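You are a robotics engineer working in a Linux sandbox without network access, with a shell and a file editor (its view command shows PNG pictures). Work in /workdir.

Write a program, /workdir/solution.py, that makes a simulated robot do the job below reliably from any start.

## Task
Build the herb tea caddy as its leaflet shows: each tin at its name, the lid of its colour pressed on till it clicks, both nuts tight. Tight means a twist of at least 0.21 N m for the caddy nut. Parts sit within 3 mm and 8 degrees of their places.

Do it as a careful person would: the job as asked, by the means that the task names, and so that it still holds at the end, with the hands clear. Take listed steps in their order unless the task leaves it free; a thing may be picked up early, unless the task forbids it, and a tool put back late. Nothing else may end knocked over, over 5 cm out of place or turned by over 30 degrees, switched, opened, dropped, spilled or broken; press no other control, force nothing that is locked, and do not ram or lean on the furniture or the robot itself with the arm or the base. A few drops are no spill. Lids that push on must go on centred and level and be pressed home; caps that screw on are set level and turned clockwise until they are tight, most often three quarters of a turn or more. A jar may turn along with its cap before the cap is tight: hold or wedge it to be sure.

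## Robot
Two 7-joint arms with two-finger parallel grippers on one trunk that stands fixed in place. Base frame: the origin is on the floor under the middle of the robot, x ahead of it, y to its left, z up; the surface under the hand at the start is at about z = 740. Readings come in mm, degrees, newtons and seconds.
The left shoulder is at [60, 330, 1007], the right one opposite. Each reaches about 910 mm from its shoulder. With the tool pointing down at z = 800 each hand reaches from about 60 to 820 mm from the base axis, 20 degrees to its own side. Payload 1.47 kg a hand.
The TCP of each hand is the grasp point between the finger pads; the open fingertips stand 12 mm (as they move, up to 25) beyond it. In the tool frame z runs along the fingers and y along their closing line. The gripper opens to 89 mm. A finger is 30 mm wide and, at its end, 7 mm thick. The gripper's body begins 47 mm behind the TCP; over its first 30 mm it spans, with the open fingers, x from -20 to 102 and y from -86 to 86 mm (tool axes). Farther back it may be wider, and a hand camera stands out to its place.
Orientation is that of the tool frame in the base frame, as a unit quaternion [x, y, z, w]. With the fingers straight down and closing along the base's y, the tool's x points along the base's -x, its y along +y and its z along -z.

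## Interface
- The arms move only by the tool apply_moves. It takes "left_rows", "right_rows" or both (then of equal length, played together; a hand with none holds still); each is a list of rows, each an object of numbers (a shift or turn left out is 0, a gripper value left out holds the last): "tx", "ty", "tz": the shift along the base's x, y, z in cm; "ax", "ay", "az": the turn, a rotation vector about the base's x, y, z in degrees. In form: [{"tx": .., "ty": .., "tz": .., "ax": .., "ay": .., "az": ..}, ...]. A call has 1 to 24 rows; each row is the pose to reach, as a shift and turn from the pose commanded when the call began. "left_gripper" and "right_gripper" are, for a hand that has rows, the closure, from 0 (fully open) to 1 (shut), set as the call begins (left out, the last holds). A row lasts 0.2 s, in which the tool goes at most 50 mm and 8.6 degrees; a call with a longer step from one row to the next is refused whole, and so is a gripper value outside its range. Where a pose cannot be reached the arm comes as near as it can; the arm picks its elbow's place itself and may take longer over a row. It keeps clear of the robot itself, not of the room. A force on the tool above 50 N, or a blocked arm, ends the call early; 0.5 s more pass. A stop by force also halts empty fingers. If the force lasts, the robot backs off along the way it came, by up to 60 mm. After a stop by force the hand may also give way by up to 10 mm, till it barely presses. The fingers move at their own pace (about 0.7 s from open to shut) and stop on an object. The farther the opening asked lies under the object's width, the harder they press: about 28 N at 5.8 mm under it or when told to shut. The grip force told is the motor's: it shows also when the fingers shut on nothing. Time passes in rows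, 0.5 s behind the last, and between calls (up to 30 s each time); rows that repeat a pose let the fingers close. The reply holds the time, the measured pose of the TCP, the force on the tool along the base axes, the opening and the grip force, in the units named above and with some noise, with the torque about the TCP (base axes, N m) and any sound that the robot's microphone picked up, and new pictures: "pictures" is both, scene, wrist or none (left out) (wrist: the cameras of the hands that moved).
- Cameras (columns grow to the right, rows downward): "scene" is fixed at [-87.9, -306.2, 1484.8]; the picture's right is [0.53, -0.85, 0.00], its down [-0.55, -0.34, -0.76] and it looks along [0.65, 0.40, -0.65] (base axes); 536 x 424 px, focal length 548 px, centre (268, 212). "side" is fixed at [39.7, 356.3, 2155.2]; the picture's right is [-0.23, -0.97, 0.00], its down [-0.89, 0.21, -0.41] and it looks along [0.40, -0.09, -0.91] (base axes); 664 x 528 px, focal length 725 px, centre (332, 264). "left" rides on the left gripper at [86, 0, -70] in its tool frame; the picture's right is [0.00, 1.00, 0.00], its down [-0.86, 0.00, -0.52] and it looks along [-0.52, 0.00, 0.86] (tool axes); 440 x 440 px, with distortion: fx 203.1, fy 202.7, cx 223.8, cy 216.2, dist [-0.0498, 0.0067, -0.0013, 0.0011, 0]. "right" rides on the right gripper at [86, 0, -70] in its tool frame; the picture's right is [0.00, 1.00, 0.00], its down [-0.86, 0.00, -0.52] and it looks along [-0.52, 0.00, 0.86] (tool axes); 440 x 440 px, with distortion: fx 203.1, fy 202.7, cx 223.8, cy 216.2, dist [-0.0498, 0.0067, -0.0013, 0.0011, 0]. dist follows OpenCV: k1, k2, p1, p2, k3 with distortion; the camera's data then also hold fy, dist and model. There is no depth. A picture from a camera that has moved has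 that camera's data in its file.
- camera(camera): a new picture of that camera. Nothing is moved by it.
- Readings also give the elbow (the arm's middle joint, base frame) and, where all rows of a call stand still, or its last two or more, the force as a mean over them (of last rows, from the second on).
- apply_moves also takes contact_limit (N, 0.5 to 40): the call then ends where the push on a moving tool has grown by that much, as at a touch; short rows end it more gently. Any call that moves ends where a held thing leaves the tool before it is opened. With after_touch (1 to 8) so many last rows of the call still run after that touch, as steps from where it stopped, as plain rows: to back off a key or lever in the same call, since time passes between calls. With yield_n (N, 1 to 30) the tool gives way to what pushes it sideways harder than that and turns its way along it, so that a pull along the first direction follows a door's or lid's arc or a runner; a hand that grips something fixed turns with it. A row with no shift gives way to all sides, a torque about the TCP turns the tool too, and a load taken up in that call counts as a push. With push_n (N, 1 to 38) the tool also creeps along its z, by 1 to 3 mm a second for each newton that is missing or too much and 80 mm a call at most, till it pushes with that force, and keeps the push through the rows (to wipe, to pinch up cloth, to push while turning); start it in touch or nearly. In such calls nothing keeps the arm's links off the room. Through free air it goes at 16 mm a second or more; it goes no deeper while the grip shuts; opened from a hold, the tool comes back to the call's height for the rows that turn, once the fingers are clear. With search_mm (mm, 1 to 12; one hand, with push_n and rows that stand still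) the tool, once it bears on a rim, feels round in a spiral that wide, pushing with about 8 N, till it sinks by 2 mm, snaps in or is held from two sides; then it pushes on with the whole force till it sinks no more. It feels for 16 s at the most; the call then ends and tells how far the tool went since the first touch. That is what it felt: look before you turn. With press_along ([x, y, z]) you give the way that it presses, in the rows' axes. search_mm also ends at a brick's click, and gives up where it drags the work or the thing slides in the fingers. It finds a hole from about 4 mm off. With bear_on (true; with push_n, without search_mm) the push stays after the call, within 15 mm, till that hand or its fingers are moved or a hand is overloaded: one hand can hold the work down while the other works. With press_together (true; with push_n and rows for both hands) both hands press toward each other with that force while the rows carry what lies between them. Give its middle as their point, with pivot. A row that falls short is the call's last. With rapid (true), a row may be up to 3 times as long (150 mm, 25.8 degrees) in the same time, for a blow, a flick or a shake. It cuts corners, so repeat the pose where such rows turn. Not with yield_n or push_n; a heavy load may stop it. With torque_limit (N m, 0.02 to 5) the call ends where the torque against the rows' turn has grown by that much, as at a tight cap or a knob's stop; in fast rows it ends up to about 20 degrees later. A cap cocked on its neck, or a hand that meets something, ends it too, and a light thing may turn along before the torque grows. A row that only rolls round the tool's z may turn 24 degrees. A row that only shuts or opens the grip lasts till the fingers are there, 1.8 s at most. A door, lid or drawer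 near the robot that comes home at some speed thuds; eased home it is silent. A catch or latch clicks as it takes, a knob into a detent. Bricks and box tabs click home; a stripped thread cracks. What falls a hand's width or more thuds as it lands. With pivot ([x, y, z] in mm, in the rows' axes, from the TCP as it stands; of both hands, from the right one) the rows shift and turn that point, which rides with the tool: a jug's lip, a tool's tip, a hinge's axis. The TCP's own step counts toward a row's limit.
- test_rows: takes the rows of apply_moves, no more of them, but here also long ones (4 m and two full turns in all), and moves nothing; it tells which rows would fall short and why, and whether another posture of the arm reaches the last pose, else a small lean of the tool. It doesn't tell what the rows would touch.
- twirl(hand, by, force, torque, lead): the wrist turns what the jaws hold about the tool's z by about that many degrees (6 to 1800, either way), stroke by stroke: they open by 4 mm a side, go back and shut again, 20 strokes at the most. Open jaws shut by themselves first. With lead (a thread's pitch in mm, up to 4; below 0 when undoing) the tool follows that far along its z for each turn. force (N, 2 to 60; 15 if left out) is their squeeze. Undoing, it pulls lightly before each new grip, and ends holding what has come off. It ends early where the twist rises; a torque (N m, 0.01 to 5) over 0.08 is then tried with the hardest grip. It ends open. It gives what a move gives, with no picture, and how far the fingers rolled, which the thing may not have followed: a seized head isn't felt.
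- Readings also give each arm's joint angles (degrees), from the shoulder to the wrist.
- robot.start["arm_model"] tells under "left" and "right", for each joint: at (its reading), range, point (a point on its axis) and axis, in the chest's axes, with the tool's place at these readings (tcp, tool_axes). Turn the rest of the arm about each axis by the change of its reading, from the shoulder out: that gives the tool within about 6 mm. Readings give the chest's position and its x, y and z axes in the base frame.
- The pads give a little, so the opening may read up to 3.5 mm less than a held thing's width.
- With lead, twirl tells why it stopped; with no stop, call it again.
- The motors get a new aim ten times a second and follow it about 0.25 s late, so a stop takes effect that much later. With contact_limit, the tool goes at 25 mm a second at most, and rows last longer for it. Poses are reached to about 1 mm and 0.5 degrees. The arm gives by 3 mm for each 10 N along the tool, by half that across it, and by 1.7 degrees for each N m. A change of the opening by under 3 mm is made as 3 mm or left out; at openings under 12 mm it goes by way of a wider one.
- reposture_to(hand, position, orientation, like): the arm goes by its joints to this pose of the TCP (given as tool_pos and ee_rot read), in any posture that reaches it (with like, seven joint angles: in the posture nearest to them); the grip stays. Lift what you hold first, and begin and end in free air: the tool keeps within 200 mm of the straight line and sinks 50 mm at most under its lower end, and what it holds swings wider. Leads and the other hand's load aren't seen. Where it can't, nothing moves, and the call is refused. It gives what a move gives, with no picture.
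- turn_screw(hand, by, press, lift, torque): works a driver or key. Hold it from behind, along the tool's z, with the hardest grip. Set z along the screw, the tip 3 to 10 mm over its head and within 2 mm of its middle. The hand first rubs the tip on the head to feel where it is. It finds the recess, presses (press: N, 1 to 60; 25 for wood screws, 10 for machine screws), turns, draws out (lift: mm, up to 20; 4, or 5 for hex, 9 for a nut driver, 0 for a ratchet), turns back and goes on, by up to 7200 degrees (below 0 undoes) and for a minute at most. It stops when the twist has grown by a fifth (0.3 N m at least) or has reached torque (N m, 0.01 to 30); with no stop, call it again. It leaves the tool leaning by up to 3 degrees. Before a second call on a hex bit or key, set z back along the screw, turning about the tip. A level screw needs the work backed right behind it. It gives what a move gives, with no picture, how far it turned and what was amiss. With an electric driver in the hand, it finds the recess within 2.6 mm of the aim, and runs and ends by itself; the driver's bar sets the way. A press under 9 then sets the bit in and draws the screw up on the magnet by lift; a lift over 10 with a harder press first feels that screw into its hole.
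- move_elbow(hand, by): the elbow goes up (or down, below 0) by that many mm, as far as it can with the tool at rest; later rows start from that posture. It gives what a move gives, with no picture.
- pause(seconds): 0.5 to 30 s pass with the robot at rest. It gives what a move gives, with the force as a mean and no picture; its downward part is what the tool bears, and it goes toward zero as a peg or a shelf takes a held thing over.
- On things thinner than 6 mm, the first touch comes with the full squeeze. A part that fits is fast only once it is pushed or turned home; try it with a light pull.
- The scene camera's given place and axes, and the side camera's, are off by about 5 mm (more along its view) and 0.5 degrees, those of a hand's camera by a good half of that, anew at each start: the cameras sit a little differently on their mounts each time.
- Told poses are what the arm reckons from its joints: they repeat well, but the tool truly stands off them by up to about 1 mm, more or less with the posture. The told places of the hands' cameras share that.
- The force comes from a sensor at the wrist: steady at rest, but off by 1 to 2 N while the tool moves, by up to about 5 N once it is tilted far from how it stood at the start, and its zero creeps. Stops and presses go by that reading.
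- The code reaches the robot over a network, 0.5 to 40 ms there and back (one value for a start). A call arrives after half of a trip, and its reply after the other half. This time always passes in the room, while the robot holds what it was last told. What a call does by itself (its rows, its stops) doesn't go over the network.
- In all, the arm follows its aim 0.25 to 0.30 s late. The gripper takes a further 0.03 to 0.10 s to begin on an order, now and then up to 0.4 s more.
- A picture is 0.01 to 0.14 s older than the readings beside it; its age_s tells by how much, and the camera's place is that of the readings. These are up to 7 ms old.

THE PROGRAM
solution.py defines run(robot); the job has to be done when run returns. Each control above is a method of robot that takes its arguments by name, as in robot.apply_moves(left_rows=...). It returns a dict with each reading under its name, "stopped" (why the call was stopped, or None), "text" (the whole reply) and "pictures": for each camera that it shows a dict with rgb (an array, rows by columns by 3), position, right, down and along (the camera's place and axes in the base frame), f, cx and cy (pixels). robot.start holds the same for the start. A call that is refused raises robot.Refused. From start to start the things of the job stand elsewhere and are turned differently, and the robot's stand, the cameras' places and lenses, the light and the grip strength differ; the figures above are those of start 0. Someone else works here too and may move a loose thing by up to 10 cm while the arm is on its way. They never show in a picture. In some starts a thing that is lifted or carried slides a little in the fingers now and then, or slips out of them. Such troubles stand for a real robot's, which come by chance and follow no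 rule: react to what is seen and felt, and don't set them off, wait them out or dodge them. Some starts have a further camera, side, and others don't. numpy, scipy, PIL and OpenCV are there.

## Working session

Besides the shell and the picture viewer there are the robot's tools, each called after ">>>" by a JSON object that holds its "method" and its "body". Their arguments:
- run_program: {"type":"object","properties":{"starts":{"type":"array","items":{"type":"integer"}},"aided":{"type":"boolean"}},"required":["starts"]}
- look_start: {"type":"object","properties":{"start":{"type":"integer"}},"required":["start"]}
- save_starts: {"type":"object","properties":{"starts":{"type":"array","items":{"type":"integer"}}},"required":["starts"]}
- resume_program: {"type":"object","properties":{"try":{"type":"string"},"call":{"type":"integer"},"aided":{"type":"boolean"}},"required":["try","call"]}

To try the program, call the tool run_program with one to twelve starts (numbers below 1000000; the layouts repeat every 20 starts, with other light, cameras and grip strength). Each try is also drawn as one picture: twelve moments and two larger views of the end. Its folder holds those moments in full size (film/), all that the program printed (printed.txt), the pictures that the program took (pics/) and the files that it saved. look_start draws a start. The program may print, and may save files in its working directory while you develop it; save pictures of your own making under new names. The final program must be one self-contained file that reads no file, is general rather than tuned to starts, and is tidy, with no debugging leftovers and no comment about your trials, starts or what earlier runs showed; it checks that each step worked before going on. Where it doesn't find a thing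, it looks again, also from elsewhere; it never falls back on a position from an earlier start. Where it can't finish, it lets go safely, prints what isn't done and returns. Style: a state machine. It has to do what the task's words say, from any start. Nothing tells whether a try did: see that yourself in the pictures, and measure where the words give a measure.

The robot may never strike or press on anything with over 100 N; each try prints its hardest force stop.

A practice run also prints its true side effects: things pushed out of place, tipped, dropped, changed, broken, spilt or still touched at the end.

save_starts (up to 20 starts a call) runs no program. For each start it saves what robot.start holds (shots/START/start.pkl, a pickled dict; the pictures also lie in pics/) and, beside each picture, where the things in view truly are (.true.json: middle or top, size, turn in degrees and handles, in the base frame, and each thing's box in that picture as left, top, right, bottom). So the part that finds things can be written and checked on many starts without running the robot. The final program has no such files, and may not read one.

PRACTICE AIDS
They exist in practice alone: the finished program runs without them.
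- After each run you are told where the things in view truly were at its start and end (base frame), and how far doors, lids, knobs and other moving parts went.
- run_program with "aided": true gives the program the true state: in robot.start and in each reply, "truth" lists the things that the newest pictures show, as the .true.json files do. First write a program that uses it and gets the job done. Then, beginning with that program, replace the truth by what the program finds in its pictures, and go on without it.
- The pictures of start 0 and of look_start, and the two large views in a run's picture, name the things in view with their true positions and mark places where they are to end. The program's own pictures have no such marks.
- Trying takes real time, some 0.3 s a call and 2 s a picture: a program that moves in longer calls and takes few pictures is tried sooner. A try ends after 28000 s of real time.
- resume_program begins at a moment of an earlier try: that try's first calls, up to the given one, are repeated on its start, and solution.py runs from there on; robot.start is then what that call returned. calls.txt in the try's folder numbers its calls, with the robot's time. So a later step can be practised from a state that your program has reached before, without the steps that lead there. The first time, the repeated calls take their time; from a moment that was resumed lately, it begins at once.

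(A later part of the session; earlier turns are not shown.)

```bash
cd /workdir; cat src/p4_motion.py; sed -n 1,290p src/p5_plan.py
```

```text
# ---------------------------------------------------------------- arms

class Trouble(Exception):
    """A step did not go as planned."""


class Lost(Trouble):
    """The part does not lie as it was thought to."""


class Link:
    """The robot and its newest readings."""

    def __init__(self, robot):
        self.robot, self.reply = robot, robot.start

    def ask(self, control, **arguments):
        try:
            return getattr(self.robot, control)(**arguments)
        except self.robot.Refused as refusal:
            raise Trouble(f"{control} was refused: {refusal}") from None

    def act(self, control, **arguments):
        self.reply = self.ask(control, **arguments)
        return self.reply


class Arm:
    """An arm with its hand and camera.

    held is the part in its fingers, hold that part's pose and width its width there. aim is the commanded
    pose, from which the rows of a move count, and rest the force that the wrist reads in free air.
    """

    WRIST, WRIST_OFFSET, STRETCH = 247.0, 76.0, 644.0
    ROWS = 22
    GIVE = 0.5

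    def __init__(self, link, name):
        self.link, self.name, self.side = link, name, 1 if name == "left" else -1
        self.shoulder = link.reply["chest position"] + np.array([60.0, 330.0 * self.side, 0.0])
        pictures = link.reply["pictures"]
        if name not in pictures:
            pictures = link.ask("camera", camera=name)["pictures"]
        self.camera = Camera(pictures[name], self.pose)
        self.held = self.hold = self.width = None
        self.fell_short = False
        self.aim, self.rest = self.pose, self.reading("force")

    def reading(self, key):
        return np.array(self.link.reply[f"{self.name}_{key}"], float)

    @property
    def pose(self):
        return Pose(self.reading("tool_pos"), Rotation.from_quat(self.reading("ee_rot")).as_matrix())

    @property
    def gap(self):
        return float(self.reading("finger_gap"))

    @property
    def square(self):
        """Whether the held part lies flat between the fingers."""
        return self.held.shape.round or self.gap < self.width + 2

    @property
    def load(self):
        return self.reading("force") - self.rest

    @property
    def cramped(self):
        """Whether the upper arm leans back, the wrist is bent over or a joint that rolls is far from its middle."""
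        angles = self.reading("joint angles")
        return (self.fell_short or angles[1] < -20 or (angles[5] < 0 and self.pose.z[2] < -0.7)
                or (np.abs(angles[[0, 2, 4]]) > (120, 120, 150)).any())

    def look(self):
        picture = self.link.ask("camera", camera=self.name)["pictures"][self.name]
        return View(self.camera, picture["rgb"], self.pose, self.gap)

    def radial(self, point):
        return unit((point - self.shoulder) * LEVEL)

    def leaning(self, point, lean):
        """The direction that leans so far from straight down, away from the shoulder."""
        return self.radial(point) * math.sin(math.radians(lean)) - UP * math.cos(math.radians(lean))

    def posed(self, point, way, twist):
        """The tool at this point with its fingers that way. The wrist's stop lies at twist 0 and 360."""
        return Pose(point, swing(-UP, way) @ downward(heading(point - self.shoulder) + twist))

    def twist(self, pose):
        return (heading(swing(pose.z, -UP) @ -pose.x) - heading(pose.p - self.shoulder)) % 360

    def slack(self, pose):
        """How much farther the arm could stretch at this pose."""
        wrist = pose.p - self.WRIST * pose.z - self.shoulder
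        return self.STRETCH - norm(wrist - self.WRIST_OFFSET * unit(wrist - pose.z * (wrist @ pose.z)))

    def reaches(self, pose):
        return (self.slack(pose) > 0 and abs(self.twist(pose) - 180) < 150
                and norm((pose.p - self.shoulder) * LEVEL) > 230)

    def drawn_in(self, pose):
        """The pose, brought toward the shoulder as far as it takes to reach it."""
        return pose.shifted(self.radial(pose.p) * min(0.0, 1.2 * self.slack(pose)))

    def path(self, start, goal):
        """The poses of a straight move that does not take the wrist across its stop."""
        first, last = self.twist(start), self.twist(goal)
        if abs(first - 180) > 150:
            wrist = 180 + self.side * self.reading("joint angles")[6]
            first = wrist + wrap(first - wrist)
        turn = rotvec(swing(start.z, goal.z))

        def between(share):
            return self.posed(start.p + (goal.p - start.p) * share, rot(turn * share) @ start.z,
                              first + (last - first) * share)

        shares = np.linspace(0, 1, 17)
        rows = np.cumsum([0] + [1e-6 + max(norm(b.p - a.p) / 40, norm(rotvec(b.R @ a.R.T)) / 7)
                                for a, b in itertools.pairwise(map(between, shares))])
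        steps = np.linspace(0, rows[-1], 1 + math.ceil(rows[-1]))
        return [between(share) for share in np.interp(steps[1:], rows, shares)]

    def rows(self, poses):
        steps = [[*(pose.p - self.aim.p) / 10, *rotvec(pose.R @ self.aim.R.T)] for pose in poses]
        return [dict(zip(("tx", "ty", "tz", "ax", "ay", "az"), map(float, step))) for step in steps]

    def play(self, poses, gap=None, free=False, **options):
        """Move through the poses. Tells whether a limit given in the options ended the move.

        A move that ends in free air shows where the aim truly lies and what the wrist reads unloaded.
        """
        if gap is not None:
            options[f"{self.name}_gripper"] = float(np.clip(1 - gap / FULL_GAP, 0, 1))
        for first in range(0, len(poses), self.ROWS):
            way = [self.aim] + poses[first:first + self.ROWS]
            stopped = self.link.act("apply_moves", **{f"{self.name}_rows": self.rows(way[1:])}, **options)["stopped"]
            self.aim, pose = way[-1], self.pose
            if stopped:
                passed = [a.toward(b, k / 8) for a, b in itertools.pairwise(way) for k in range(9)]
                self.aim = pose if "the measured one" in stopped else min(passed, key=pose.apart)
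            elif free:
                self.aim = self.aim.toward(pose, 0.25 if self.aim.apart(pose) < 2 else 1.0)
                self.rest = self.reading("force")
            elif "push_n" in options:
                self.aim = self.aim.at_height(pose.p[2] - self.GIVE * self.load[2])
            if self.held:
                self.held.pose = pose @ self.hold
                if gap is None and self.gap < self.width - 5:
                    raise Trouble(f"the {self.held.name} left the fingers")
            if stopped and ("asked" in stopped or "search_mm" in options):
                return True
            if stopped:
                raise Trouble(stopped)
        return False

    def move(self, goal, gap=None):
        """Go straight to a goal in free air."""
        for _ in range(3):
            self.play(self.path(self.aim, goal) + [goal], gap, free=True)
            if self.pose.apart(goal) < 2:
                return
        if self.pose.apart(goal) > 6:
            self.fell_short = True
            raise Trouble(f"the {self.name} arm fell short")

    def unfold(self):
        """Go from the parking place to a posture in which all joints have room, if there is a way."""
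        ready = self.posed(self.shoulder + [520, 0, 0], -UP, 180)
        with contextlib.suppress(Trouble):
            self.link.act("move_elbow", hand=self.name, by=300)
            self.link.act("reposture_to", hand=self.name, position=ready.p.tolist(), like=[0, 20, 0, 95, 0, 65, 0],
                          orientation=Rotation.from_matrix(ready.R).as_quat().tolist())
        self.aim, self.fell_short = self.pose, False

    def withdraw(self, way, far):
        """Draw the hand that way into free air, gently at first."""
        self.play([self.aim.shifted(way * min(far, d)) for d in (4, 10, 20, 35, 52, far, far)], free=True)

    def feel(self, goal, limit, step=2.5):
        """Go slowly toward the goal. Tells whether a touch ended the move."""
        count = math.ceil(self.aim.apart(goal) / step + 0.01)
        return self.play([self.aim.toward(goal, (k + 1) / count) for k in range(count)], contact_limit=limit)

    def bear_down(self, poses, push, **options):
        """Go through the poses at whatever height keeps up the push."""
        self.play([pose.at_height(self.aim.p[2]) for pose in poses], push_n=push, press_along=[0, 0, -1], **options)

    def grip(self, gap):
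        """Set the opening and wait till the fingers stand still."""
        self.play([self.aim] * 2, gap)
        for _ in range(2):
            if abs(self.gap - gap) < 3.5 or self.reading("finger_force") > 12:
                return
            self.play([self.aim] * 3, gap)

    def wrench(self, torque):
        """Turn what lies between the fingers a little. Tells whether it has withstood the torque."""
        text = self.link.act("twirl", hand=self.name, by=20, force=40, torque=torque)["text"]
        self.aim = self.pose
        return "rose to the torque" in text


# ---------------------------------------------------------------- the parts and the scene

AREA = ((330, -560), (1000, 860))
BACK_AREA = ((680, -330), (1100, 680))
MARGIN = 15.0
APPROACH = 70.0
STROKE = 27.0
MEETING = np.array([560.0, 0.0, 880.0])


@dataclass(frozen=True)
class Handling:
    """How a kind of part is taken and put in. Lengths are in mm, angles in degrees, forces in N."""

    depth: float                    # of the fingertips below its top
    release: float                  # the opening beyond its width when it is let go
    hover: float                    # above its place, for the last look
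    touch: float                    # the push that counts as a touch
    wiggle: tuple                   # shift, turn and push with which it feels its way in
    held: tuple = HELD_FAST         # how far its pose in the fingers may be off
    short: float = 2.8              # how far above its place the hand may stop
    sink: float = 0                 # how far it still has to go down once it has been put in
    spins: tuple = (0, 180)         # the turns in which it fits its place
    leans: tuple = (0, -8, 8)       # of the fingers about their closing line
    rolls: tuple = (0,)             # of the fingers about its length
    offsets: tuple = (0,)           # of the fingers along its length


ANY_SPIN = tuple(range(0, 360, 15))
LONG_DIVIDER = Handling(18, 12, 60, 3, (2.2, 0.6, 2), short=16, rolls=(0, -5, 5), offsets=(0, -57, 57))
CROSS_DIVIDER = Handling(12, 12, 48, 3, (2.2, 0.8, 2), sink=12.5, rolls=(0, -5, 5))
TIN = Handling(19, 5.5, 70, 3, (4.0, 0, 2), HELD_LOOSELY, short=10, spins=ANY_SPIN)
LID = Handling(11, 5, 34, 2.5, (2.5, 0, 1.5), HELD_LOOSELY, spins=ANY_SPIN)
HANDLE = Handling(18, 16, 44, 3, (2.2, 0.5, 2), short=10, rolls=(0, -7, 7, -14, 14, -21, 21), offsets=(0, -15, 15))
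NUT = Handling(10.4, 7, 26, 2.5, (3.0, 0, 6), HELD_LEVEL, short=3.5, sink=6, leans=(0,))
LID_SET, LID_HOME = 7.3, 6.2


class Part(Thing):
    """place is where it belongs and seat where it has been put, both in the box's frame.

    shunned has the poses at which taking it or setting it down has failed. A part that had to be
    searched for after a trouble is disturbed: it may have fallen over.
    """

    def __init__(self, name, shape, handling, place, tin=None):
        super().__init__(name, shape)
        self.handling, self.place, self.tin = handling, place, tin
        self.seat = None
        self.done = self.disturbed = False
        self.troubles = 0
        self.shunned = []


def leaflet_parts():
    """The parts in the order of the leaflet."""
    parts = [Part("long divider", divider_shape(89.5, (-30, 30)), LONG_DIVIDER, Pose((0, 0, -0.5)))]
    parts += [Part(f"{which} cross divider", divider_shape(59.5, ()), CROSS_DIVIDER, Pose((x, 0, -0.5), spin(90)))
              for which, x in (("first", 30), ("second", -30))]
    tins = {colour: Part(f"{colour} tin", tin_shape(colour), TIN, Pose((*cell, 60 - BOX_DEPTH)))
            for colour, cell in CELLS.items()}
    parts += tins.values()
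    parts += [Part(f"{colour} lid", lid_shape(colour), LID, tin.place.shifted(UP * LID_SET), tin)
              for colour, tin in tins.items()]
    parts.append(Part("handle", handle_shape(), HANDLE, Pose((0, 0, FOOT_TOP + 76))))
    parts += [Part(f"{which} nut", nut_shape(), NUT, Pose((x, 0, FOOT_TOP + 14)))
              for which, x in (("first", STUD_X), ("second", -STUD_X))]
    return parts


def around(point, reach):
    """The piece of the table's area round the point."""
    centre = np.clip(point[:2], *AREA)
    return np.clip([centre - reach, centre + reach], *AREA)


class Scene:
    """What is known of the things on the table. hands has the other hand while a part is handed over."""

    def __init__(self):
        self.box = Thing("box", box_shape())
        self.leaflet = Thing("leaflet", leaflet_shape())
        self.mats = [Thing("mat", mat_shape(160, 139)), Thing("mat", mat_shape(158, 128))]
        self.table = Thing("table", Shape([block(2000, 2000, (-400, 0))]), Pose(UP * TABLE))
        self.outline, self.stands, self.hands = None, [], []
        self.parts = leaflet_parts()

    @property
    def next_part(self):
        return next((part for part in self.parts if not part.done), None)

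    def of_kind(self, *kinds):
        return [part for part in self.parts if any(part.handling is kind for kind in kinds)]

    def others(self, thing=None):
        """The things that may hide this one."""
        return [t for t in (self.box, self.leaflet, *self.parts, *self.hands) if t.pose and t is not thing]

    def loose(self, part):
        """The other parts that stand about."""
        return [other for other in self.parts if other.pose and not other.seat and other is not part]

    def obstacles(self, thing=None):
        return self.others(thing) + [t for t in (self.table, *self.mats, *self.stands) if t.pose]

    def floor(self, points):
        """The height of the table or mat under each point, and how far off the next mat's edge is."""
        heights, margins = np.full(points.shape[:-1], TABLE), np.full(points.shape[:-1], math.inf)
        for mat in (mat for mat in self.mats if mat.pose):
            outside = (np.abs(mat.pose.into(points)[..., :2]) - mat.shape.solids[0].half[:2]).max(-1)
            heights[outside < -3] += mat.shape.height
            margins = np.minimum(margins, np.abs(outside))
        return heights, margins

    def settle(self, part):
        """A part that is seen about on the table or a mat rests on it."""
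        skin = part.surface()[0]
        above = (skin[:, 2] - self.floor(skin)[0]).min()
        if -12 < above < 5 and not (part.handling is HANDLE and 30 < part.tilt < 150):
            part.pose = part.pose.shifted(-UP * above)

    def find(self, thing, views, area=AREA, fallen=False, least=FOUND):
        """Search the views for the thing; for a fallen one also in and on the box. Tells whether it is there."""
        others = self.others(thing) + [mat for mat in self.mats if thing in self.mats and mat.pose]
        search = Search(thing, views, others, area, self.outline, fallen)
        floors, found, enough = [(search, 6 if thing.shape.width else 0)], [], SURE
        if fallen:
            floors, enough = floors + [(search, 23), (search, 72)], 1.5 * SURE
            box_area = np.clip(around(self.box.pose.p, 160), *area)
            if np.ptp(box_area, axis=0).min() > 30:
                on_box = Search(thing, views, others, box_area, self.outline, True, True)
                seats = [self.box.pose @ part.place for part in self.of_kind(thing.handling)]
                found = [on_box.tried(seats, SEATED, SHADE)]
                found += [on_box.tried(poses_caught(thing.at(seat)), LOOSE) for seat in seats]
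                floors[2:2] = [(on_box, height) for height in (50, 28, 74, 13)]
        for where, height in floors:
            if all(score < enough for score, _ in found):
                found.append(where.best(TABLE + height, enough))
        if fallen:
            found = [search.bettered(one, poses_scattered, LOOSE) for one in sorted(found, key=first_item)[-4:]]
        best = max(found, key=first_item)
        if best[0] > least:
            thing.pose, thing.views = best[1], list(views)
        return best[0] > least

    def find_near(self, part, views, centre):
        """Search for the part round the centre, and then for those that it may have knocked out of place."""
        area = around(centre, 230)
        moved = {other: other.pose for other in self.loose(part)
                 if norm((other.middle - centre) * LEVEL) < 130 and merit(other, views, self.others(other)) < LIKELY}
        for other in moved:
            other.pose = None
        found = self.find(part, views, area, part.disturbed, LIKELY)
        for other, pose in moved.items():
            other.disturbed |= self.find(other, views, around(pose.p, 120), True, SURE)
            other.pose = other.pose or pose
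        return found

    def try_flipped(self, part, views):
        """Take the part as lying the other way round if that fits the views clearly better."""
        own, trial, others = part.at(part.pose), part.at(part.flipped), self.others(part)
        if part.handling in (LID, NUT) and abs(part.tilt - 90) > 45:
            better = shows_underside(part, views[-1], others) != (part.tilt > 90)
        elif part.shape.slots:
            better = slots_filled(trial, views) < slots_filled(part, views) - 0.1
        else:
            for one in (own, trial):
                fit([one], views, others, RESTING, COARSE)
            shade = SHADE * (part.tilt < 30)
            better = merit(trial, views, others, shade) > 1.15 * merit(own, views, others, shade)
        if better:
            part.pose = trial.pose

    def refit(self, thing, views, slack, starts=(), axes=np.eye(3), enough=SURE, least=FOUND):
        """Fit the thing anew, from other starts too till the merit is enough. Tells whether the last view shows it.

        A fit that strays far counts only if it is clearly better than the pose that was known.
        """
        others, best = self.others(thing), (0.0, thing.pose)

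        def rated(pose):
            return merit(thing.at(pose), views[-1:], others, SHADE), pose

        for start in (thing.pose, *starts):
            trial = thing.at(start)
            fit([trial], views, others, slack, COARSE, axes)
            best = max(best, rated(trial.pose), key=first_item)
            if best[0] > enough:
                break
        if norm(best[1].p - thing.pose.p) > 3 and rated(thing.pose)[0] > 0.9 * best[0]:
            best = rated(thing.pose)
        if best[0] > least:
            thing.pose = best[1]
        return best[0] > least

    def stand_box(self):
        """The box stands level on the table."""
        self.box.pose = Pose(self.box.pose.p, spin(heading(self.box.pose.x))).at_height(TABLE + BOX_HEIGHT)
        return self.box.pose

    def track_box(self, views):
        """Follow the box, with all that sits in it. Tells whether it is about where it was."""
        pose = self.stand_box()
        starts = [pose.shifted(spin(a)[:, 0] * 6) for a in range(0, 360, 90)]
        starts += [pose.turned(spin(3 * s)) for s in SIGNS]
        seen = self.refit(self.box, views, SLIDING, starts)
        self.carry_along()
        return seen

    def carry_along(self):
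        for part in self.parts:
            if part.seat:
                part.pose = self.box.pose @ part.seat

    def target(self, part):
        """Where the hand has to put the part. A lid goes onto its tin as that stands."""
        if part.tin:
            return self.box.pose @ Pose(part.tin.seat.p).at_height(part.place.p[2])
        return self.box.pose @ part.place.shifted(UP * part.handling.sink)

    def placing(self, part, hold, target):
        """The tool's pose with the part on the target, or a little over it if the fingertips come down first."""
        tool = target @ hold.inverse()
        short = self.floor(target.p[None])[0][0] + 1 - hand(tool, part.shape.width).bottom
        return tool.shifted(UP * np.clip(short, 0, 7))

    def rooms(self, movers, obstacles, most):
        return np.array([min(mover.clearance(thing, most) for mover in movers) for thing in obstacles])

    def crowding(self, movers, part):
        """A cost that grows as the movers come near things other than the part."""
        rooms = self.rooms(movers, self.obstacles(part), 8.0)
        if rooms.min() < -1:
            return math.inf
        return float(((8 - rooms) ** 2).sum() / 4 + 40 * np.maximum(0, 1.5 - rooms).sum())

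    def route(self, arm, goal, gap):
        """The poses of the lowest way to the goal that keeps the hand and its load clear."""
        start, obstacles = arm.aim, self.obstacles(arm.held)

        def movers(tool):
            return [hand(tool, gap)] + ([arm.held.at(tool @ arm.hold)] if arm.held else [])

        def room(tool):
            return self.rooms(movers(tool), obstacles, MARGIN).min()

        def raised(tool, level):
            return arm.drawn_in(tool.shifted(UP * max(0, level - min(m.bottom for m in movers(tool)))))

        ends = [(tool, room(tool)) for tool in (start, goal)]
        for height in (105, 150, 210, 290):
            stops = [start, raised(start, TABLE + height), raised(goal, TABLE + height), goal]
            poses = [pose for a, b in itertools.pairwise(stops) if a.apart(b) > 1 for pose in arm.path(a, b) + [b]]
            halves = [Pose((a.p + b.p) / 2, b.R) for a, b in itertools.pairwise(poses) if norm(a.p - b.p) > 20]
            if all(room(tool) > min(MARGIN, *(at + 0.15 * tool.apart(end) for end, at in ends)) - 1.5
                   for tool in poses + halves):
                return poses
        raise Trouble("there is no clear way")


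# ---------------------------------------------------------------- planning grips and moves

class Grip(Pose):
    """The tool's pose in a part's frame, and the width that the fingers find there."""

    def __init__(self, pose, width):
        super().__init__(pose.p, pose.R)
        self.width = width


@dataclass
class Plan:
    """How to move a part. With a spot it is only brought there, to be taken anew."""

    arm: Arm
    grip: Grip
    gap: float      # the opening on the way to the part
    cost: float
    spot: Pose = None


def centred(part, hold, square=True):
    """The part's pose in the tool's frame once the fingers have shut on it, square or corner to corner."""
    body = part.shape.solids[0].pose.p
    if square and abs(hold.z[1]) < 0.6:
        z = unit(hold.z * [1, 0, 1])
        y = np.array([0, 1 if part.shape.round or hold.y[1] > 0 else -1, 0])
        hold = Pose(hold.p, np.array([cross(y, z), y, z]).T)
```

```bash
cd /workdir; sed -n 290,600p src/p5_plan.py
```

```text
        hold = Pose(hold.p, np.array([cross(y, z), y, z]).T)
    elif square and not part.shape.slots:
        hold = hold.turned(swing(hold.z, hold.z * [0, 1, 0]), hold.out(body))
    return hold.shifted(-hold.out(body) * [0, 1, 0])


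def grip_at(width, depth, beyond, lean, offset=0.0, roll=0.0):
    """The grip with the fingertips so far beyond a point at that depth."""
    axes = rot((roll, 0, 0)) @ rot((0, lean, 0)) @ downward(0)
    return Grip(Pose(np.array([offset, 0, -depth]) + axes[:, 2] * (beyond - tip_length(width)), axes), width)


def top_grip(part, lean, offset=0.0, roll=0.0):
    beyond = 6 - 15 * abs(math.tan(math.radians(lean)))
    return grip_at(part.shape.width, part.handling.depth - 6, beyond, lean, offset, roll)


def standing_grips(part):
    """Grips with which the part can be stood on the table, with their costs."""
    width = part.shape.width
    if part.handling is TIN:
        return [(lean ** 2 / 100 + extra, grip_at(width, depth, 8, lean))
                for lean in range(-56, 57, 8) for depth, extra in ((28, 0), (15, 8))]
    grips = [(lean ** 2 / 30, top_grip(part, lean)) for lean in range(-16, 17, 8)]
    return grips + [(20, grip_at(width, 2, 1.2, s * 45)) for s in SIGNS if part.shape.round and part.tilt > 30]


def end_grips(part):
    """Grips by the two ends of a lying tin, with their costs."""
    length = part.shape.height
    return [(0, grip_at(length, length / 2, 8, 0, roll=s * 90)) for s in SIGNS if part.handling is TIN]


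def by_ends(part, hold):
    return part.handling is TIN and abs(hold.z[1]) > 0.6


def low_grips(part):
    """Grips that leave the part's top free for the other hand, with their costs."""
    shape, leans = part.shape, (0, -8, 8)
    if not shape.round:
        length, thickness, depth = shape.solids[0].half
        slope = math.radians(part.tilt - 90)
        beyond = thickness * math.cos(slope) + depth * abs(math.sin(slope)) - 1.5
        return [(3 * abs(lean) + abs(abs(offset) - 50) / 3,
                 grip_at(2 * depth, depth, beyond - abs(lean) / 4, lean, offset, s * part.tilt))
                for lean in leans for s in SIGNS for offset in np.linspace(12 - length, length - 12, 15)]
    width, beyond = (16, 4) if part.handling is NUT else (shape.width, part.handling.depth)
    grips = [(abs(lean), grip_at(width, shape.height, beyond - abs(lean) / 4, 180 + lean)) for lean in leans]
    if part.handling is TIN:
        grips += [(abs(lean), grip_at(width, 46, 10 - max(0, lean - 8) / 8, s * (90 + lean)))
                  for s in SIGNS for lean in range(-8, 49, 8)]
    if part.handling is LID:
        grips += [(40 - 2 * inward, grip_at(shape.height, shape.height / 2, inward - width / 2, 0, roll=s * 90))
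                  for s in SIGNS for inward in (7, 12)]
    return grips


def all_round(part, grip):
    return [Grip(Pose(R=spin(yaw)) @ grip, grip.width) for yaw in (ANY_SPIN if part.shape.round else (0, 180))]


def strain(arm, tool):
    """A cost that grows toward the ends of the arm's reach and of the wrist's twist."""
    if not all(arm.reaches(tool.shifted(way * APPROACH)) for way in (0, UP, -tool.z)):
        return math.inf
    return (abs(arm.twist(tool) - 180) / 75) ** 3 + max(0, 12 - arm.slack(tool)) / 2


class Planner:
    def __init__(self, scene, worker, helper):
        self.scene, self.worker, self.helper = scene, worker, helper

    def plan(self, part):
        """Put the part in directly, stand it elsewhere first, hand it to the other arm or lay it down nearer."""
        if self.worker.held or self.helper.held:
            taker = self.helper if self.worker.held else self.worker
            return self.best_grip(part, [(cost, taker, grip) for cost, grip in self.taking_grips(part)])
        return (self.direct(part) or self.relay(part, standing_grips(part)) or self.hand_over(part)
                or self.relay(part, end_grips(part)))

    def blocker(self, part, plan):
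        """A loose part that can be taken, and that leaves the fingers too little room at the next part."""
        if part is not self.scene.next_part or self.worker.held or self.helper.held:
            return None
        needs, least = (hand(part.pose @ plan.grip, plan.gap), 2.5) if plan else (part, 30.0)
        loose = self.scene.loose(part)
        rooms = self.scene.rooms([needs], loose, least)
        return next((loose[k] for k in np.argsort(rooms) if rooms[k] < least and self.plan(loose[k])), None)

    @staticmethod
    def slant(part, grip):
        """A cost that grows as the fingers point away from straight down."""
        return angle(part.pose.R @ grip.z, -UP) ** 2 / 100

    @staticmethod
    def taking_grips(part):
        return [(abs(offset), grip) for offset in ((0,) if part.shape.round else range(-48, 49, 12))
                for grip in all_round(part, top_grip(part, 0, offset))]

    def best_grip(self, part, choices):
        """The cheapest of these (cost, arm, grip) that finds room at the part."""
        rated = []
        for cost, arm, grip in choices:
            tool = part.pose @ grip
            cost += strain(arm, tool) + 25 * sum(tool.apart(tried) < 25 for tried in part.shunned)
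            rated += [(cost + extra, arm, grip, grip.width + more) for more, extra in ((20, 0), (12, 6), (7, 16))]
        best, least = None, math.inf
        for cost, arm, grip, gap in sorted(rated, key=first_item):
            if cost >= least:
                break
            tool = part.pose @ grip
            hands = [hand(tool, grip.width)] + [hand(tool.shifted(-tool.z * back), gap) for back in (0, 30)]
            cost += self.scene.crowding(hands, part)
            if cost < least:
                best, least = Plan(arm, grip, gap, cost), cost
        return best

    def meeting(self, giver, part):
        """The pose in which the giver's hand best holds out the part for the other to take it by its top."""
        taker, own = self.helper if giver is self.worker else self.worker, giver.hold.inverse()
        rated = []
        for cost, grip in self.taking_grips(part):
            room = hand(grip, grip.width + 12).clearance(hand(own, giver.width), 8.0)
            facing = swing(own.z - grip.z, [0, -giver.side, 0])
            for turn, rise in itertools.product(range(0, 360, 15), (0, 40, 80, 120)) if room > -1 else ():
                pose = Pose(MEETING + UP * rise, rot((0, turn, 0)) @ facing)
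                giving, taking = pose @ own, pose @ grip
                upward = (giving.z + taking.z) @ [-0.5, 0, 1] - (giving.x + taking.x)[2] / 4
                effort = strain(giver, giving) + strain(taker, taking) + 10 * upward + rise / 10
                rated.append((cost - room + effort, pose, grip))
        for cost, pose, grip in sorted(rated, key=first_item):
            movers = [part.at(pose), hand(pose @ own, FULL_GAP), hand(pose @ grip, FULL_GAP)]
            if cost < math.inf and self.scene.rooms(movers, self.scene.obstacles(part), 40.0).min() > 30:
                return pose @ own
        raise Trouble("it cannot be handed over")

    def setting(self, arm, part, hold, target):
        """The cheapest way to set the held part on the target: its cost and the turn of the part."""
        upright, best = self.scene.placing(part, hold, target), (math.inf, None)
        drop = (upright @ hold).p[2] - target.p[2]
        gap = FULL_GAP if by_ends(part, hold) else part.shape.width + part.handling.release
        for turn in part.handling.spins:
            tool = upright.turned(spin(turn), part.at(target).middle)
            swings = [tool.turned(spin(s * STROKE)) for s in SIGNS] if part.handling is NUT else []
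            cost = 20 * drop + max(strain(arm, pose) for pose in [tool, *swings])
            cost += norm(tool.z * LEVEL) * angle(tool.z * LEVEL, arm.radial(tool.p)) / 10
            if cost < best[0]:
                cost += self.scene.crowding([hand(tool, gap)], part)
                best = min(best, (cost, turn), key=first_item)
        return best

    def direct(self, part):
        """A grip with which the working arm can put the part into the box."""
        way, choices = part.handling, []
        if part.tilt > 30 or part is not self.scene.next_part:
            return None
        for lean, offset in itertools.product(way.leans, way.offsets):
            hold = top_grip(part, lean, offset).inverse()
            cost = self.setting(self.worker, part, hold, self.scene.target(part))[0]
            cost += abs(lean) + abs(offset)
            choices += [(cost + 1.5 * abs(roll), self.worker, grip) for roll in way.rolls
                        for grip in all_round(part, top_grip(part, lean, offset, roll))]
        return self.best_grip(part, choices)

    def hand_over(self, part):
        """A grip with which an arm can hold the part out to the other one."""
        return self.best_grip(part, [
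            (cost + extra + self.slant(part, turned), arm, turned) for cost, grip in low_grips(part)
            for turned in all_round(part, grip) for arm, extra in ((self.helper, 0), (self.worker, 40))
            if self.slant(part, turned) < 25])

    def relay(self, part, grips):
        """One of the grips, and a spot where either arm sets the part down for the working arm to take it."""
        plans = [self.best_grip(part, [(cost + self.slant(part, turned), arm, turned)
                                       for turned in all_round(part, grip) if self.slant(part, turned) < 40])
                 for cost, grip in grips for arm in (self.worker, self.helper)]
        best, least = None, math.inf
        for plan in sorted(filter(None, plans), key=lambda plan: plan.cost)[:10]:
            if plan.cost + 5 < least:
                cost, plan.spot = self.spot(plan.arm, part, centred(part, plan.grip.inverse()))
                if plan.cost + cost < least:
                    best, least = plan, plan.cost + cost
        return best

    def free_ground(self, part):
        """Places and turns between the mats' outer edges, and the room round the part if it stands level there."""
        scene, cell = self.scene, 10
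        length, radius = part.shape.skin.max(0)[:2]
        bounds = np.vstack([t.surface()[1] for t in (scene.box, *scene.mats) if t.pose])
        low, high = bounds.min(0)[:2] + radius, bounds.max(0)[:2] - radius
        places = np.stack(np.meshgrid(*map(np.arange, low, high, (cell, cell)), [0.0]), -1)[:, :, 0]
        places[..., 2], margins = scene.floor(places)
        rooms = [t.distance(places + UP * z) for t in scene.others(part) + scene.stands for z in (8, 40)]
        rooms = (np.min(rooms, axis=0) - radius) * (margins > radius + 10)
        found, reach = [], round((length - radius) / cell)
        for yaw in range(0, 180, 30) if reach else (0,):
            spine, end = np.zeros([2 * reach + 1] * 2, np.uint8), np.round(spin(yaw)[:2, 0] * reach).astype(int)
            cv2.line(spine, (reach - end).tolist(), (reach + end).tolist(), 1)
            along = cv2.erode(rooms, spine, borderValue=0)
            found.append(np.dstack([places, np.full(rooms.shape, yaw), along]).reshape(-1, 5))
        found = np.vstack(found)
        return found[:, :3], found[:, 3], found[:, 4]

    def spot(self, arm, part, hold):
        """The cost and the pose of the best spot for this arm to set the part on."""
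        lie, axes = Pose(UP * part.shape.height), downward(0) @ hold.R
        if by_ends(part, hold):
            lie = Pose((UP * part.shape.width + axes[:, 2] * part.shape.height) / 2, axes)
        places, yaws, rooms = self.free_ground(part)
        far, near = (np.linalg.norm((places - a.shoulder) * LEVEL, axis=1) for a in (self.worker, arm))
        costs = np.maximum(0, far - 650) + np.maximum(0, near - 650) / 4 + 1.5 * np.maximum(0, 45 - rooms)
        costs += np.maximum(0, places[:, 0].min() + 80 - places[:, 0]) / 4
        costs += sum(50 * (np.linalg.norm((places - tried.p) * LEVEL, axis=1) < 60) for tried in part.shunned)
        costs[(rooms < 8) | (far > 700)] = math.inf
        best = (math.inf, None)
        for _ in range(12):
            k = np.argmin(costs + 0.02 * np.linalg.norm(places - part.pose.p, axis=1))
            if costs[k] + 3 >= best[0]:
                break
            pose = Pose(places[k], spin(yaws[k])) @ lie
            cost, turn = self.setting(arm, part, hold, pose)
            if costs[k] + cost < best[0]:
                best = (costs[k] + cost, pose.turned(spin(turn), part.at(pose).middle))
            costs[np.linalg.norm(places - places[k], axis=1) < 30] = math.inf
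        return best

    def roomier_shifts(self, part):
        """The shifts along the table that bring the part into more room, the best first."""
        scene, skin = self.scene, part.surface()[0]
        things, rated = scene.others(part) + scene.stands, []
        least = scene.rooms([part], things, 3.0) - 2
        for a, far in itertools.product(range(0, 360, 15), (25, 45, 70, 100)):
            shift = spin(a)[:, 0] * far
            way = [part.at(part.pose.shifted(shift * share)) for share in np.linspace(1, 0, far // 10, False)]
            inward = cv2.pointPolygonTest(np.float32(scene.outline), way[0].middle[:2].tolist(), True)
            if inward > 25 and (scene.rooms(way, things, 3.0) > least).all():
                room = np.min([thing.distance(skin + shift) for thing in things], axis=0).clip(max=45)
                floor, outward = scene.floor(skin + shift)[0], norm((way[0].middle - self.worker.shoulder) * LEVEL)
                cost = far / 10 + max(0, 70 - inward) / 3 + max(0, outward - 650) / 5 + 2 * floor.std()
                rated.append((cost + max(0, floor.max() - part.bottom) / 2 - room.mean() - room.min() / 2, shift))
        return [shift for _, shift in sorted(rated, key=first_item)]

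    def drag(self, part):
        """An arm, its pose with the shut fingertips on top of the part, and the shift by which it drags the part."""
        skin, things = part.surface()[0], self.scene.others(part) + self.scene.stands
        twists = sorted(range(60, 301, 20), key=lambda twist: abs(twist - 180))
        for shift, ahead, lean, arm in itertools.product(self.roomier_shifts(part), (0, 10), (0, 15, 30),
                                                         (self.worker, self.helper)):
            point = part.middle + unit(shift) * ahead
            point[2] = skin[np.linalg.norm((skin - point) * LEVEL, axis=1) < 14, 2].max(initial=0)
            axis = arm.leaning(point, lean)
            for tool in (arm.posed(point - axis * tip_length(0), axis, twist) for twist in twists):
                stops = [tool.shifted(shift * share) for share in (0, 0.5, 1)]
                if (max(strain(arm, stop) for stop in stops) < math.inf
                        and all(norm(stops[-1].p - tried.p) > 25 for tried in part.shunned)
                        and self.scene.rooms([hand(stop, 0) for stop in stops], things, 3.0).min() > 2):
                    return arm, tool, shift
        return None

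    def box_in_reach(self, box):
        points = box.out([(s * STUD_X, 0, 45) for s in SIGNS] + [(*cell, 45) for cell in CELLS.values()])
        return all(self.worker.slack(Pose(p + UP * APPROACH, downward(0))) > 3 for p in points)

    def box_shift(self):
        """The least move of the box that brings all its places within the working arm's reach."""
        scene = self.scene
        box, inward = scene.box.pose, -self.worker.radial(scene.box.pose.p)
        loose = [t for t in scene.obstacles(scene.box) if t is not scene.table and not getattr(t, "seat", None)]
        least = min(4.0, scene.rooms([scene.box], loose, 4.0).min()) - 0.5
        moves = itertools.product(range(10, 150, 5), range(-60, 61, 20), (0, -8, 8, -16, 16))
        for far, side, turn in sorted(moves, key=lambda m: m[0] + abs(m[1]) / 20 + abs(m[2])):
            shift = spin(side) @ inward
            way = [box.turned(spin(turn * s)).shifted(shift * far * s) for s in (0.25, 0.5, 0.75, 1)]
            if (self.box_in_reach(way[-1].shifted(-inward * 5))
                    and scene.rooms([scene.box.at(pose) for pose in way], loose, 4.0).min() > least):
                return way[-1]
        raise Trouble("the box is out of reach and has no room to be moved")
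```

```bash
cd /workdir; sed -n 1,380p src/p6_job.py
```

```text
# ---------------------------------------------------------------- the job

# Where the cameras stand for a look over the table, as the left arm takes them; mirrored for the right.
LOOKOUTS = {"left": ((500, 570, 1080), (660, 580, 1110), (540, 420, 1100), (640, 280, 1130),
                     (480, 230, 1080), (560, 80, 1110)),
            "right": ((470, -10, 1080), (660, -30, 1130), (560, -140, 1080), (680, -230, 1110),
                      (470, -280, 1080))}
MOST_TROUBLES = 8
HARDEST_PRESS = 45.0
TIGHT = 0.3
MOST_STROKES = 60


def axis_offset(yielded, middle):
    """Where a nut's axis lies from the tool's middle pose, given how the hand has yielded after a stroke."""
    before, after = (middle.turned(spin(s * STROKE)).x[:2] for s in (1, -1))
    offset = np.linalg.solve(np.eye(2) - np.outer(after, before), yielded[:2])
    return np.append(offset, 0) / max(1.0, norm(offset) / 2)


class Job:
    """The state machine. Each state does one step, checks it and returns the next state."""

    def __init__(self, robot):
        self.link = Link(robot)
        self.left, self.right = Arm(self.link, "left"), Arm(self.link, "right")
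        self.scene = Scene()
        self.planner = Planner(self.scene, self.left, self.right)
        self.arm, self.part, self.plan = self.left, self.scene.parts[0], None
        self.turn, self.middle = 0, None
        self.surveyed = self.inspected = self.lost = False
        self.last_seen = None
        self.visits = collections.Counter()

    def run(self, state):
        while state:
            self.visits[self.part, state.__name__] += 1
            try:
                if state == self.pick and self.visits[self.part, "pick"] > MOST_TROUBLES + 3:
                    raise Trouble("it has been taken up too often")
                state = state()
            except Trouble as trouble:
                print(f"{self.part.name}: {trouble}")
                self.part.troubles += 1
                self.lost = isinstance(trouble, Lost)
                if self.part.troubles > MOST_TROUBLES + 2:
                    break
                state = self.recover if self.part.troubles <= MOST_TROUBLES else self.give_up
        missing = [part.name for part in self.scene.parts if not part.done]
        print("Not done: " + ", ".join(missing) if missing else "The caddy is built.")

    # ------------------------------------------------------------ moves and looks that states share

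    @property
    def other(self):
        return self.right if self.arm is self.left else self.left

    def go(self, goal, gap=None):
        """Go to the goal by a clear way."""
        arm = self.arm
        arm.play(self.scene.route(arm, goal, max(arm.gap, gap or 0)), gap, free=True)
        if arm.pose.apart(goal) > 3:
            arm.move(goal)

    def park(self):
        self.go(self.arm.posed(np.array([300.0, 520.0 * self.arm.side, 1060.0]), -UP, 180))

    def travel(self, goal, gap=None):
        """Go to the goal in a posture that is fit for work there."""
        if self.arm.cramped:
            self.park()
            self.arm.unfold()
        self.go(goal, gap)

    def use(self, arm):
        """Go on with this arm. The other one is parked, unless it holds out a part."""
        if arm is not self.arm:
            other = self.arm
            if not other.held:
                self.scene.hands = [hand(arm.pose, arm.gap)] if arm.held else []
                self.park()
            self.scene.hands = [hand(other.pose, other.gap)] if other.held else []
            self.arm = arm

    def look_at(self, point, height, twist, back=0):
        """A view from about that height, with the tool pointing at the point or standing so far back from it."""
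        arm = self.arm
        for lean in range(0, 41, 8):
            way = arm.leaning(point, lean)
            tool = arm.posed(point - way * height, way, twist) @ Pose((back, 0, 0))
            if arm.slack(tool) > 0:
                break
        self.travel(arm.drawn_in(tool), None if arm.held else FULL_GAP)
        return arm.look()

    def look_over_table(self, shift=(0, 0, 0)):
        views = {}
        for arm in (self.right, self.left):
            self.use(arm)
            self.park()
            for lens in np.add(LOOKOUTS[arm.name], shift):
                tool = arm.posed(lens, arm.leaning(lens, 31), 180)
                self.go(arm.drawn_in(tool.shifted(-tool.R @ arm.camera.mount.p)), FULL_GAP)
                views.setdefault(arm, []).append(arm.look())
            if not self.surveyed:
                arm.camera.take_balance([view.rgb for view in views[arm]])
        return views[self.right] + views[self.left]

    def follow_box(self, view):
        """Keep track of the box. Tells whether it was still about where it had been."""
        scene = self.scene
        if scene.track_box([view]):
            return True
        print("The box is not where it was.")
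        centre = scene.box.pose.p
        seats = [part for part in scene.parts if part.seat]
        for height in (230, 300):
            views = [self.look_at(centre, height, twist) for twist in (80, 180, 280)]
            for part in seats:
                part.pose = None
            found = scene.find(scene.box, views, around(centre, 300))
            scene.carry_along()
            if found and scene.track_box(views):
                return False
        raise Trouble("the box is not to be seen")

    def off_centre(self, part):
        """Whether it is worth while to slide this tin or lid toward the middle of its cell."""
        return norm((part.seat.p - part.place.p) * LEVEL) > 1.7 and self.visits[part, "centre"] < 3

    def goal(self):
        """The tool's pose with the held part in its place."""
        target = self.plan.spot or self.scene.target(self.part).turned(spin(self.turn))
        return self.scene.placing(self.part, self.arm.hold, target)

    def sight(self, view):
        """Correct the loose part's pose by a new view. Tells whether it is there, as far as that view can show."""
        part, scene = self.part, self.scene
        if len(visible_marks(part, view, scene.others(part))) < 10:
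            return True
        if self.other.held:
            rolls = () if part.shape.round else (-6, 6, -12, 12)
            starts = [part.pose.turned(rot(part.pose.x * roll), part.middle) for roll in rolls]
            return scene.refit(part, [view], HELD_OUT, starts, enough=0.6)
        if len(part.views) > 2:
            may_lean = part.disturbed or part.handling in (TIN, LID) and part.tilt < 45
            scene.refit(part, part.views + [view], LOOSE if may_lean else RESTING)
        scene.settle(part)
        before = part.pose
        starts = [before.shifted(spin(a)[:, 0] * 7) for a in range(0, 360, 60)]
        if not scene.refit(part, [view], SLIDING, starts, least=FOUND if part.shape.round else LIKELY):
            return False
        part.views = part.views + [view] if part.views and norm(part.pose.p - before.p) < 3 else []
        return True

    def let_go(self, gap, back):
        arm = self.arm
        arm.held = None
        arm.grip(gap)
        arm.withdraw(-arm.pose.z, back)

    def back_off(self):
        """Open the fingers if they press, and draw the hand up clear of all things."""
        arm = self.arm
        if arm.reading("finger_force") > 12:
            arm.grip(min(FULL_GAP, arm.gap + 8))
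        back = APPROACH if self.scene.hands else max(0, TABLE + 120 - hand(arm.pose, arm.gap).bottom)
        arm.move(arm.drawn_in(arm.aim.shifted(-arm.pose.z * back)))

    def take_seat(self):
        part = self.part
        seat = self.scene.box.pose.inverse() @ part.pose
        part.seat = Pose(seat.p, spin(heading(seat.x))).at_height(part.place.p[2])
        self.scene.carry_along()

    def fingertips_over(self, top):
        """Bring the shut fingers over this point. Gives the tool's pose with their tips on it."""
        arm = self.arm
        tool = Pose(top + UP * tip_length(0), downward(heading(-arm.pose.x)))
        arm.move(tool.shifted(UP * 25), 0)
        arm.grip(0)
        return tool

    def straddle(self):
        """Bring the open fingers round a round part that sits in the box. Gives the tool's pose."""
        arm, part = self.arm, self.part
        grip = top_grip(part, 0)
        turn = self.planner.setting(arm, part, grip.inverse(), part.pose)[1]
        if turn is None:
            raise Trouble("there is no room for the fingers")
        self.travel((part.pose.turned(spin(turn)) @ grip).shifted(UP * 40), part.shape.width + part.handling.release)
        if not self.follow_box(arm.look()):
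            raise Trouble("the box has been moved")
        tool = part.pose.turned(spin(turn)) @ grip
        arm.move(tool.shifted(UP * 30))
        if arm.feel(tool, 4, 4):
            raise Trouble("the fingers met something on the way down")
        return tool

    def feel_round(self, goal):
        """Bear down on the edge that has caught the part, and go round in a spiral. Tells whether it sank."""
        arm, (reach, turn, push) = self.arm, self.part.handling.wiggle
        sunk = arm.pose.p[2] - 2.5
        arm.bear_down([goal] * 2, push)
        if self.part.handling is NUT:
            if arm.pose.p[2] > sunk:
                arm.bear_down([arm.aim] * 2, 8, search_mm=reach)
            return arm.pose.p[2] < sunk
        for steps in np.arange(1, 43).reshape(-1, 7):
            if arm.pose.p[2] > sunk:
                arm.bear_down([goal.turned(spin(turn * (k / 42) ** 0.5 * math.sin(0.6 * k)))
                               .shifted(spin(52 * k)[:, 0] * reach * (k / 42) ** 0.7) for k in steps], push)
        return arm.pose.p[2] < sunk

    # ------------------------------------------------------------ states

    def survey(self):
        """Find all things, and find out how the cameras sit on the hands."""
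        scene = self.scene
        views = self.look_over_table((0, 15 * self.part.troubles, 10 * self.part.troubles))
        scene.outline = Mosaic(views, [], (AREA[0], np.maximum(AREA[1], BACK_AREA[1])), 3.0).table_outline()
        if scene.outline is None or not scene.find(scene.box, views):
            raise Trouble("the box is not to be seen")
        scene.find(scene.leaflet, views, BACK_AREA)
        close = [self.look_at(scene.box.pose.p, 125, twist) for twist in (180, 290, 60)]
        own = [view for view in views if view.camera is self.left.camera] + close
        scene.stand_box()
        calibrate(self.left.camera, [scene.box], own, SLIDING)
        lids = [lid for lid in scene.of_kind(LID) if scene.find(lid, views)]
        calibrate(self.right.camera, [scene.box] + lids, views + close, LOOSE)
        scene.track_box(own)
        scene.find(scene.leaflet, views, BACK_AREA)
        for lid in lids:
            lid.pose = None
        for thing in scene.of_kind(LID) + scene.of_kind(TIN, HANDLE, LONG_DIVIDER, CROSS_DIVIDER, NUT) + scene.mats:
            scene.find(thing, views + close)
        scene.stands = [Thing("stands", stands_shape(part.shape.solids[0].half[0]), part.pose)
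                        for part in scene.of_kind(LONG_DIVIDER, CROSS_DIVIDER) if part.pose]
        self.surveyed = True
        return self.choose

    def choose(self):
        """Take up the leaflet's next part."""
        if not self.scene.next_part:
            return self.finish
        self.part = self.scene.next_part
        if not self.planner.box_in_reach(self.scene.box.pose):
            return self.fetch_box
        if self.part.handling is HANDLE and not self.inspected:
            return self.inspect
        if self.part.handling is NUT and self.part.seat:
            return self.regain
        return self.locate if self.part.pose else self.search

    def fetch_box(self):
        """Slide the box within reach by its nearer lug."""
        self.use(self.left)
        scene, arm = self.scene, self.arm
        grips = [Pose((s * 121, 0, tip_length(35) - 12), downward(yaw)) for s in SIGNS for yaw in (0, 180)]
        goal = self.planner.box_shift()
        grip = min(grips, key=lambda g: strain(arm, scene.box.pose @ g) + strain(arm, goal @ g))
        self.travel((scene.box.pose @ grip).shifted(UP * APPROACH), 60)
        if self.follow_box(arm.look()):
            tool = scene.box.pose @ grip
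            if arm.feel(tool, 4, 4):
                raise Trouble("the fingers met something at the box")
            arm.grip(0)
            if abs(arm.gap - 35) > 5:
                raise Trouble("the fingers missed the box")
            arm.feel(goal @ grip, 25, 4)
            scene.box.pose = scene.box.pose.turned(spin(heading(arm.pose.x) - heading(tool.x)), tool.p)
            scene.box.pose = scene.box.pose.shifted((arm.pose.p - tool.p) * LEVEL)
            scene.carry_along()
            arm.grip(60)
            arm.withdraw(UP, APPROACH)
            self.follow_box(self.look_at(scene.box.pose.p, 125, arm.twist(arm.pose)))
        if not self.planner.box_in_reach(scene.box.pose):
            raise Trouble("the box is still out of reach")
        return self.choose

    def search(self):
        """Look for the part round where it last was, then all over the table. If it is far off, look again there."""
        scene, part = self.scene, self.part
        centre = self.last_seen = part.middle * LEVEL + UP * (TABLE + 20) if part.pose else self.last_seen
        part.pose, part.seat, part.disturbed, views = None, None, part.troubles > 0, []
        if centre is not None:
            self.use(min((self.left, self.right), key=lambda arm: norm(centre - arm.shoulder)))
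            views = [self.look_at(centre, 200, twist, 50) for twist in (70, 180, 290)]
            scene.track_box(views)
            scene.find_near(part, views, centre)
        if not part.pose:
            self.last_seen = None
            views += self.look_over_table((0, -20 * part.troubles, 10 * part.troubles))
            if not scene.find(part, views, AREA, part.disturbed):
                raise Trouble("it is not to be seen")
        far = centre is None or norm((part.middle - centre) * LEVEL) > 130
        return self.search if far and self.visits[part, "search"] <= 2 * part.troubles else self.locate

    def locate(self):
        """Look at the part from close by and settle how to take it."""
        part = self.part
        for _ in range(3):
            plan = self.plan = self.planner.plan(part)
            if self.visits[part, "make_room"] < 5 and self.planner.blocker(part, plan):
                return self.make_room
            drags = self.visits[part, "drag"]
            stuck = not plan or part.tilt > 30 and len(part.shunned) > 1 + 3 * drags
            if stuck and drags < 5 and not (self.left.held or self.right.held) and self.planner.drag(part):
                return self.drag
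            if not plan:
                raise Lost("there is no way to take it")
            self.use(plan.arm)
            before, doubtful = part.pose, part.disturbed or part.tilt > 45
            tool = before @ plan.grip
            if part.tilt > 4 and len(part.views) > 2:
                twist = 180 + wrap(self.arm.twist(tool) - 90, 200)
                part.views = part.views + [self.look_at(part.middle, 120, twist)]
            self.travel(tool.shifted(-tool.z * APPROACH), plan.gap)
            view = self.arm.look()
            if not self.sight(view):
                raise Lost("it is not where it was")
            if doubtful and not self.other.held and (part.shape.round or part.tilt > 45):
                self.scene.try_flipped(part, part.views[-2:] or [view])
            if part.pose.apart(before) < 5 and self.arm.reaches(part.pose @ plan.grip):
                return self.pick
        raise Lost("it does not show clearly")

    def make_room(self):
        """Turn to the loose part that stands in the way of the fingers, to set it aside."""
        self.part = self.planner.blocker(self.part, self.plan)
        return self.locate

    def drag(self):
        """Draw a part that the fingers cannot take into more room, with their shut tips on its top."""
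        part, before = self.part, self.part.middle
        arm, tool, shift = self.planner.drag(part)
        self.use(arm)
        self.travel(tool.shifted(-tool.z * APPROACH), FULL_GAP)
        if not self.sight(arm.look()):
            raise Lost("it is not where it was")
        part.shunned.append(tool.shifted(shift))
        tool = tool.shifted(part.middle - before)
        arm.grip(0)
        arm.move(tool.shifted(-tool.z * 25))
        if arm.feel(tool.shifted(tool.z * 12), 2.5):
            arm.bear_down([tool.shifted(shift * share) for share in np.linspace(0, 1, 4 + round(norm(shift) / 5))], 4)
            part.pose = part.pose.shifted(shift)
        arm.withdraw(-tool.z, APPROACH)
        return self.search

    def pick(self):
        """Go down round the part, look once more, shut the fingers and lift."""
        arm, part, plan = self.arm, self.part, self.plan
        tool = part.pose @ plan.grip
        way = [tool.shifted(-tool.z * back) for back in (APPROACH, 55, 40, 40)]
        arm.play(arm.path(arm.aim, way[0]) + way[1:], free=True)
        if arm.feel(tool, 4, 4) and arm.feel(tool, 4) and norm(arm.pose.p - tool.p) > 2:
            part.shunned.append(tool)
            raise Trouble("the fingers met something on the way down")
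        if not self.sight(arm.look()):
            raise Lost("it is not between the fingers")
        tool = part.pose @ plan.grip
        if norm(tool.p - arm.pose.p) > 1.5:
            arm.feel(Pose(tool.p, arm.aim.R), 4)
        hold = arm.pose.inverse() @ part.pose
        askew = min(0.4, abs(hold.z[1]), norm(hold.z[::2]))
        arm.grip(0)
        if not -3 < arm.gap - plan.grip.width < 3 + askew * part.handling.depth:
            part.shunned.append(tool)
            raise Lost(f"the fingers shut to {arm.gap:.0f} mm")
        arm.held, arm.width = part, plan.grip.width
        arm.hold = centred(part, hold, arm.square)
        part.seat, part.views = None, []
        return self.take_over if self.other.held else self.lift

    def lift(self):
        """Raise the part a little, and go on only if nothing comes up with it."""
        arm, part, start = self.arm, self.part, self.arm.aim
```

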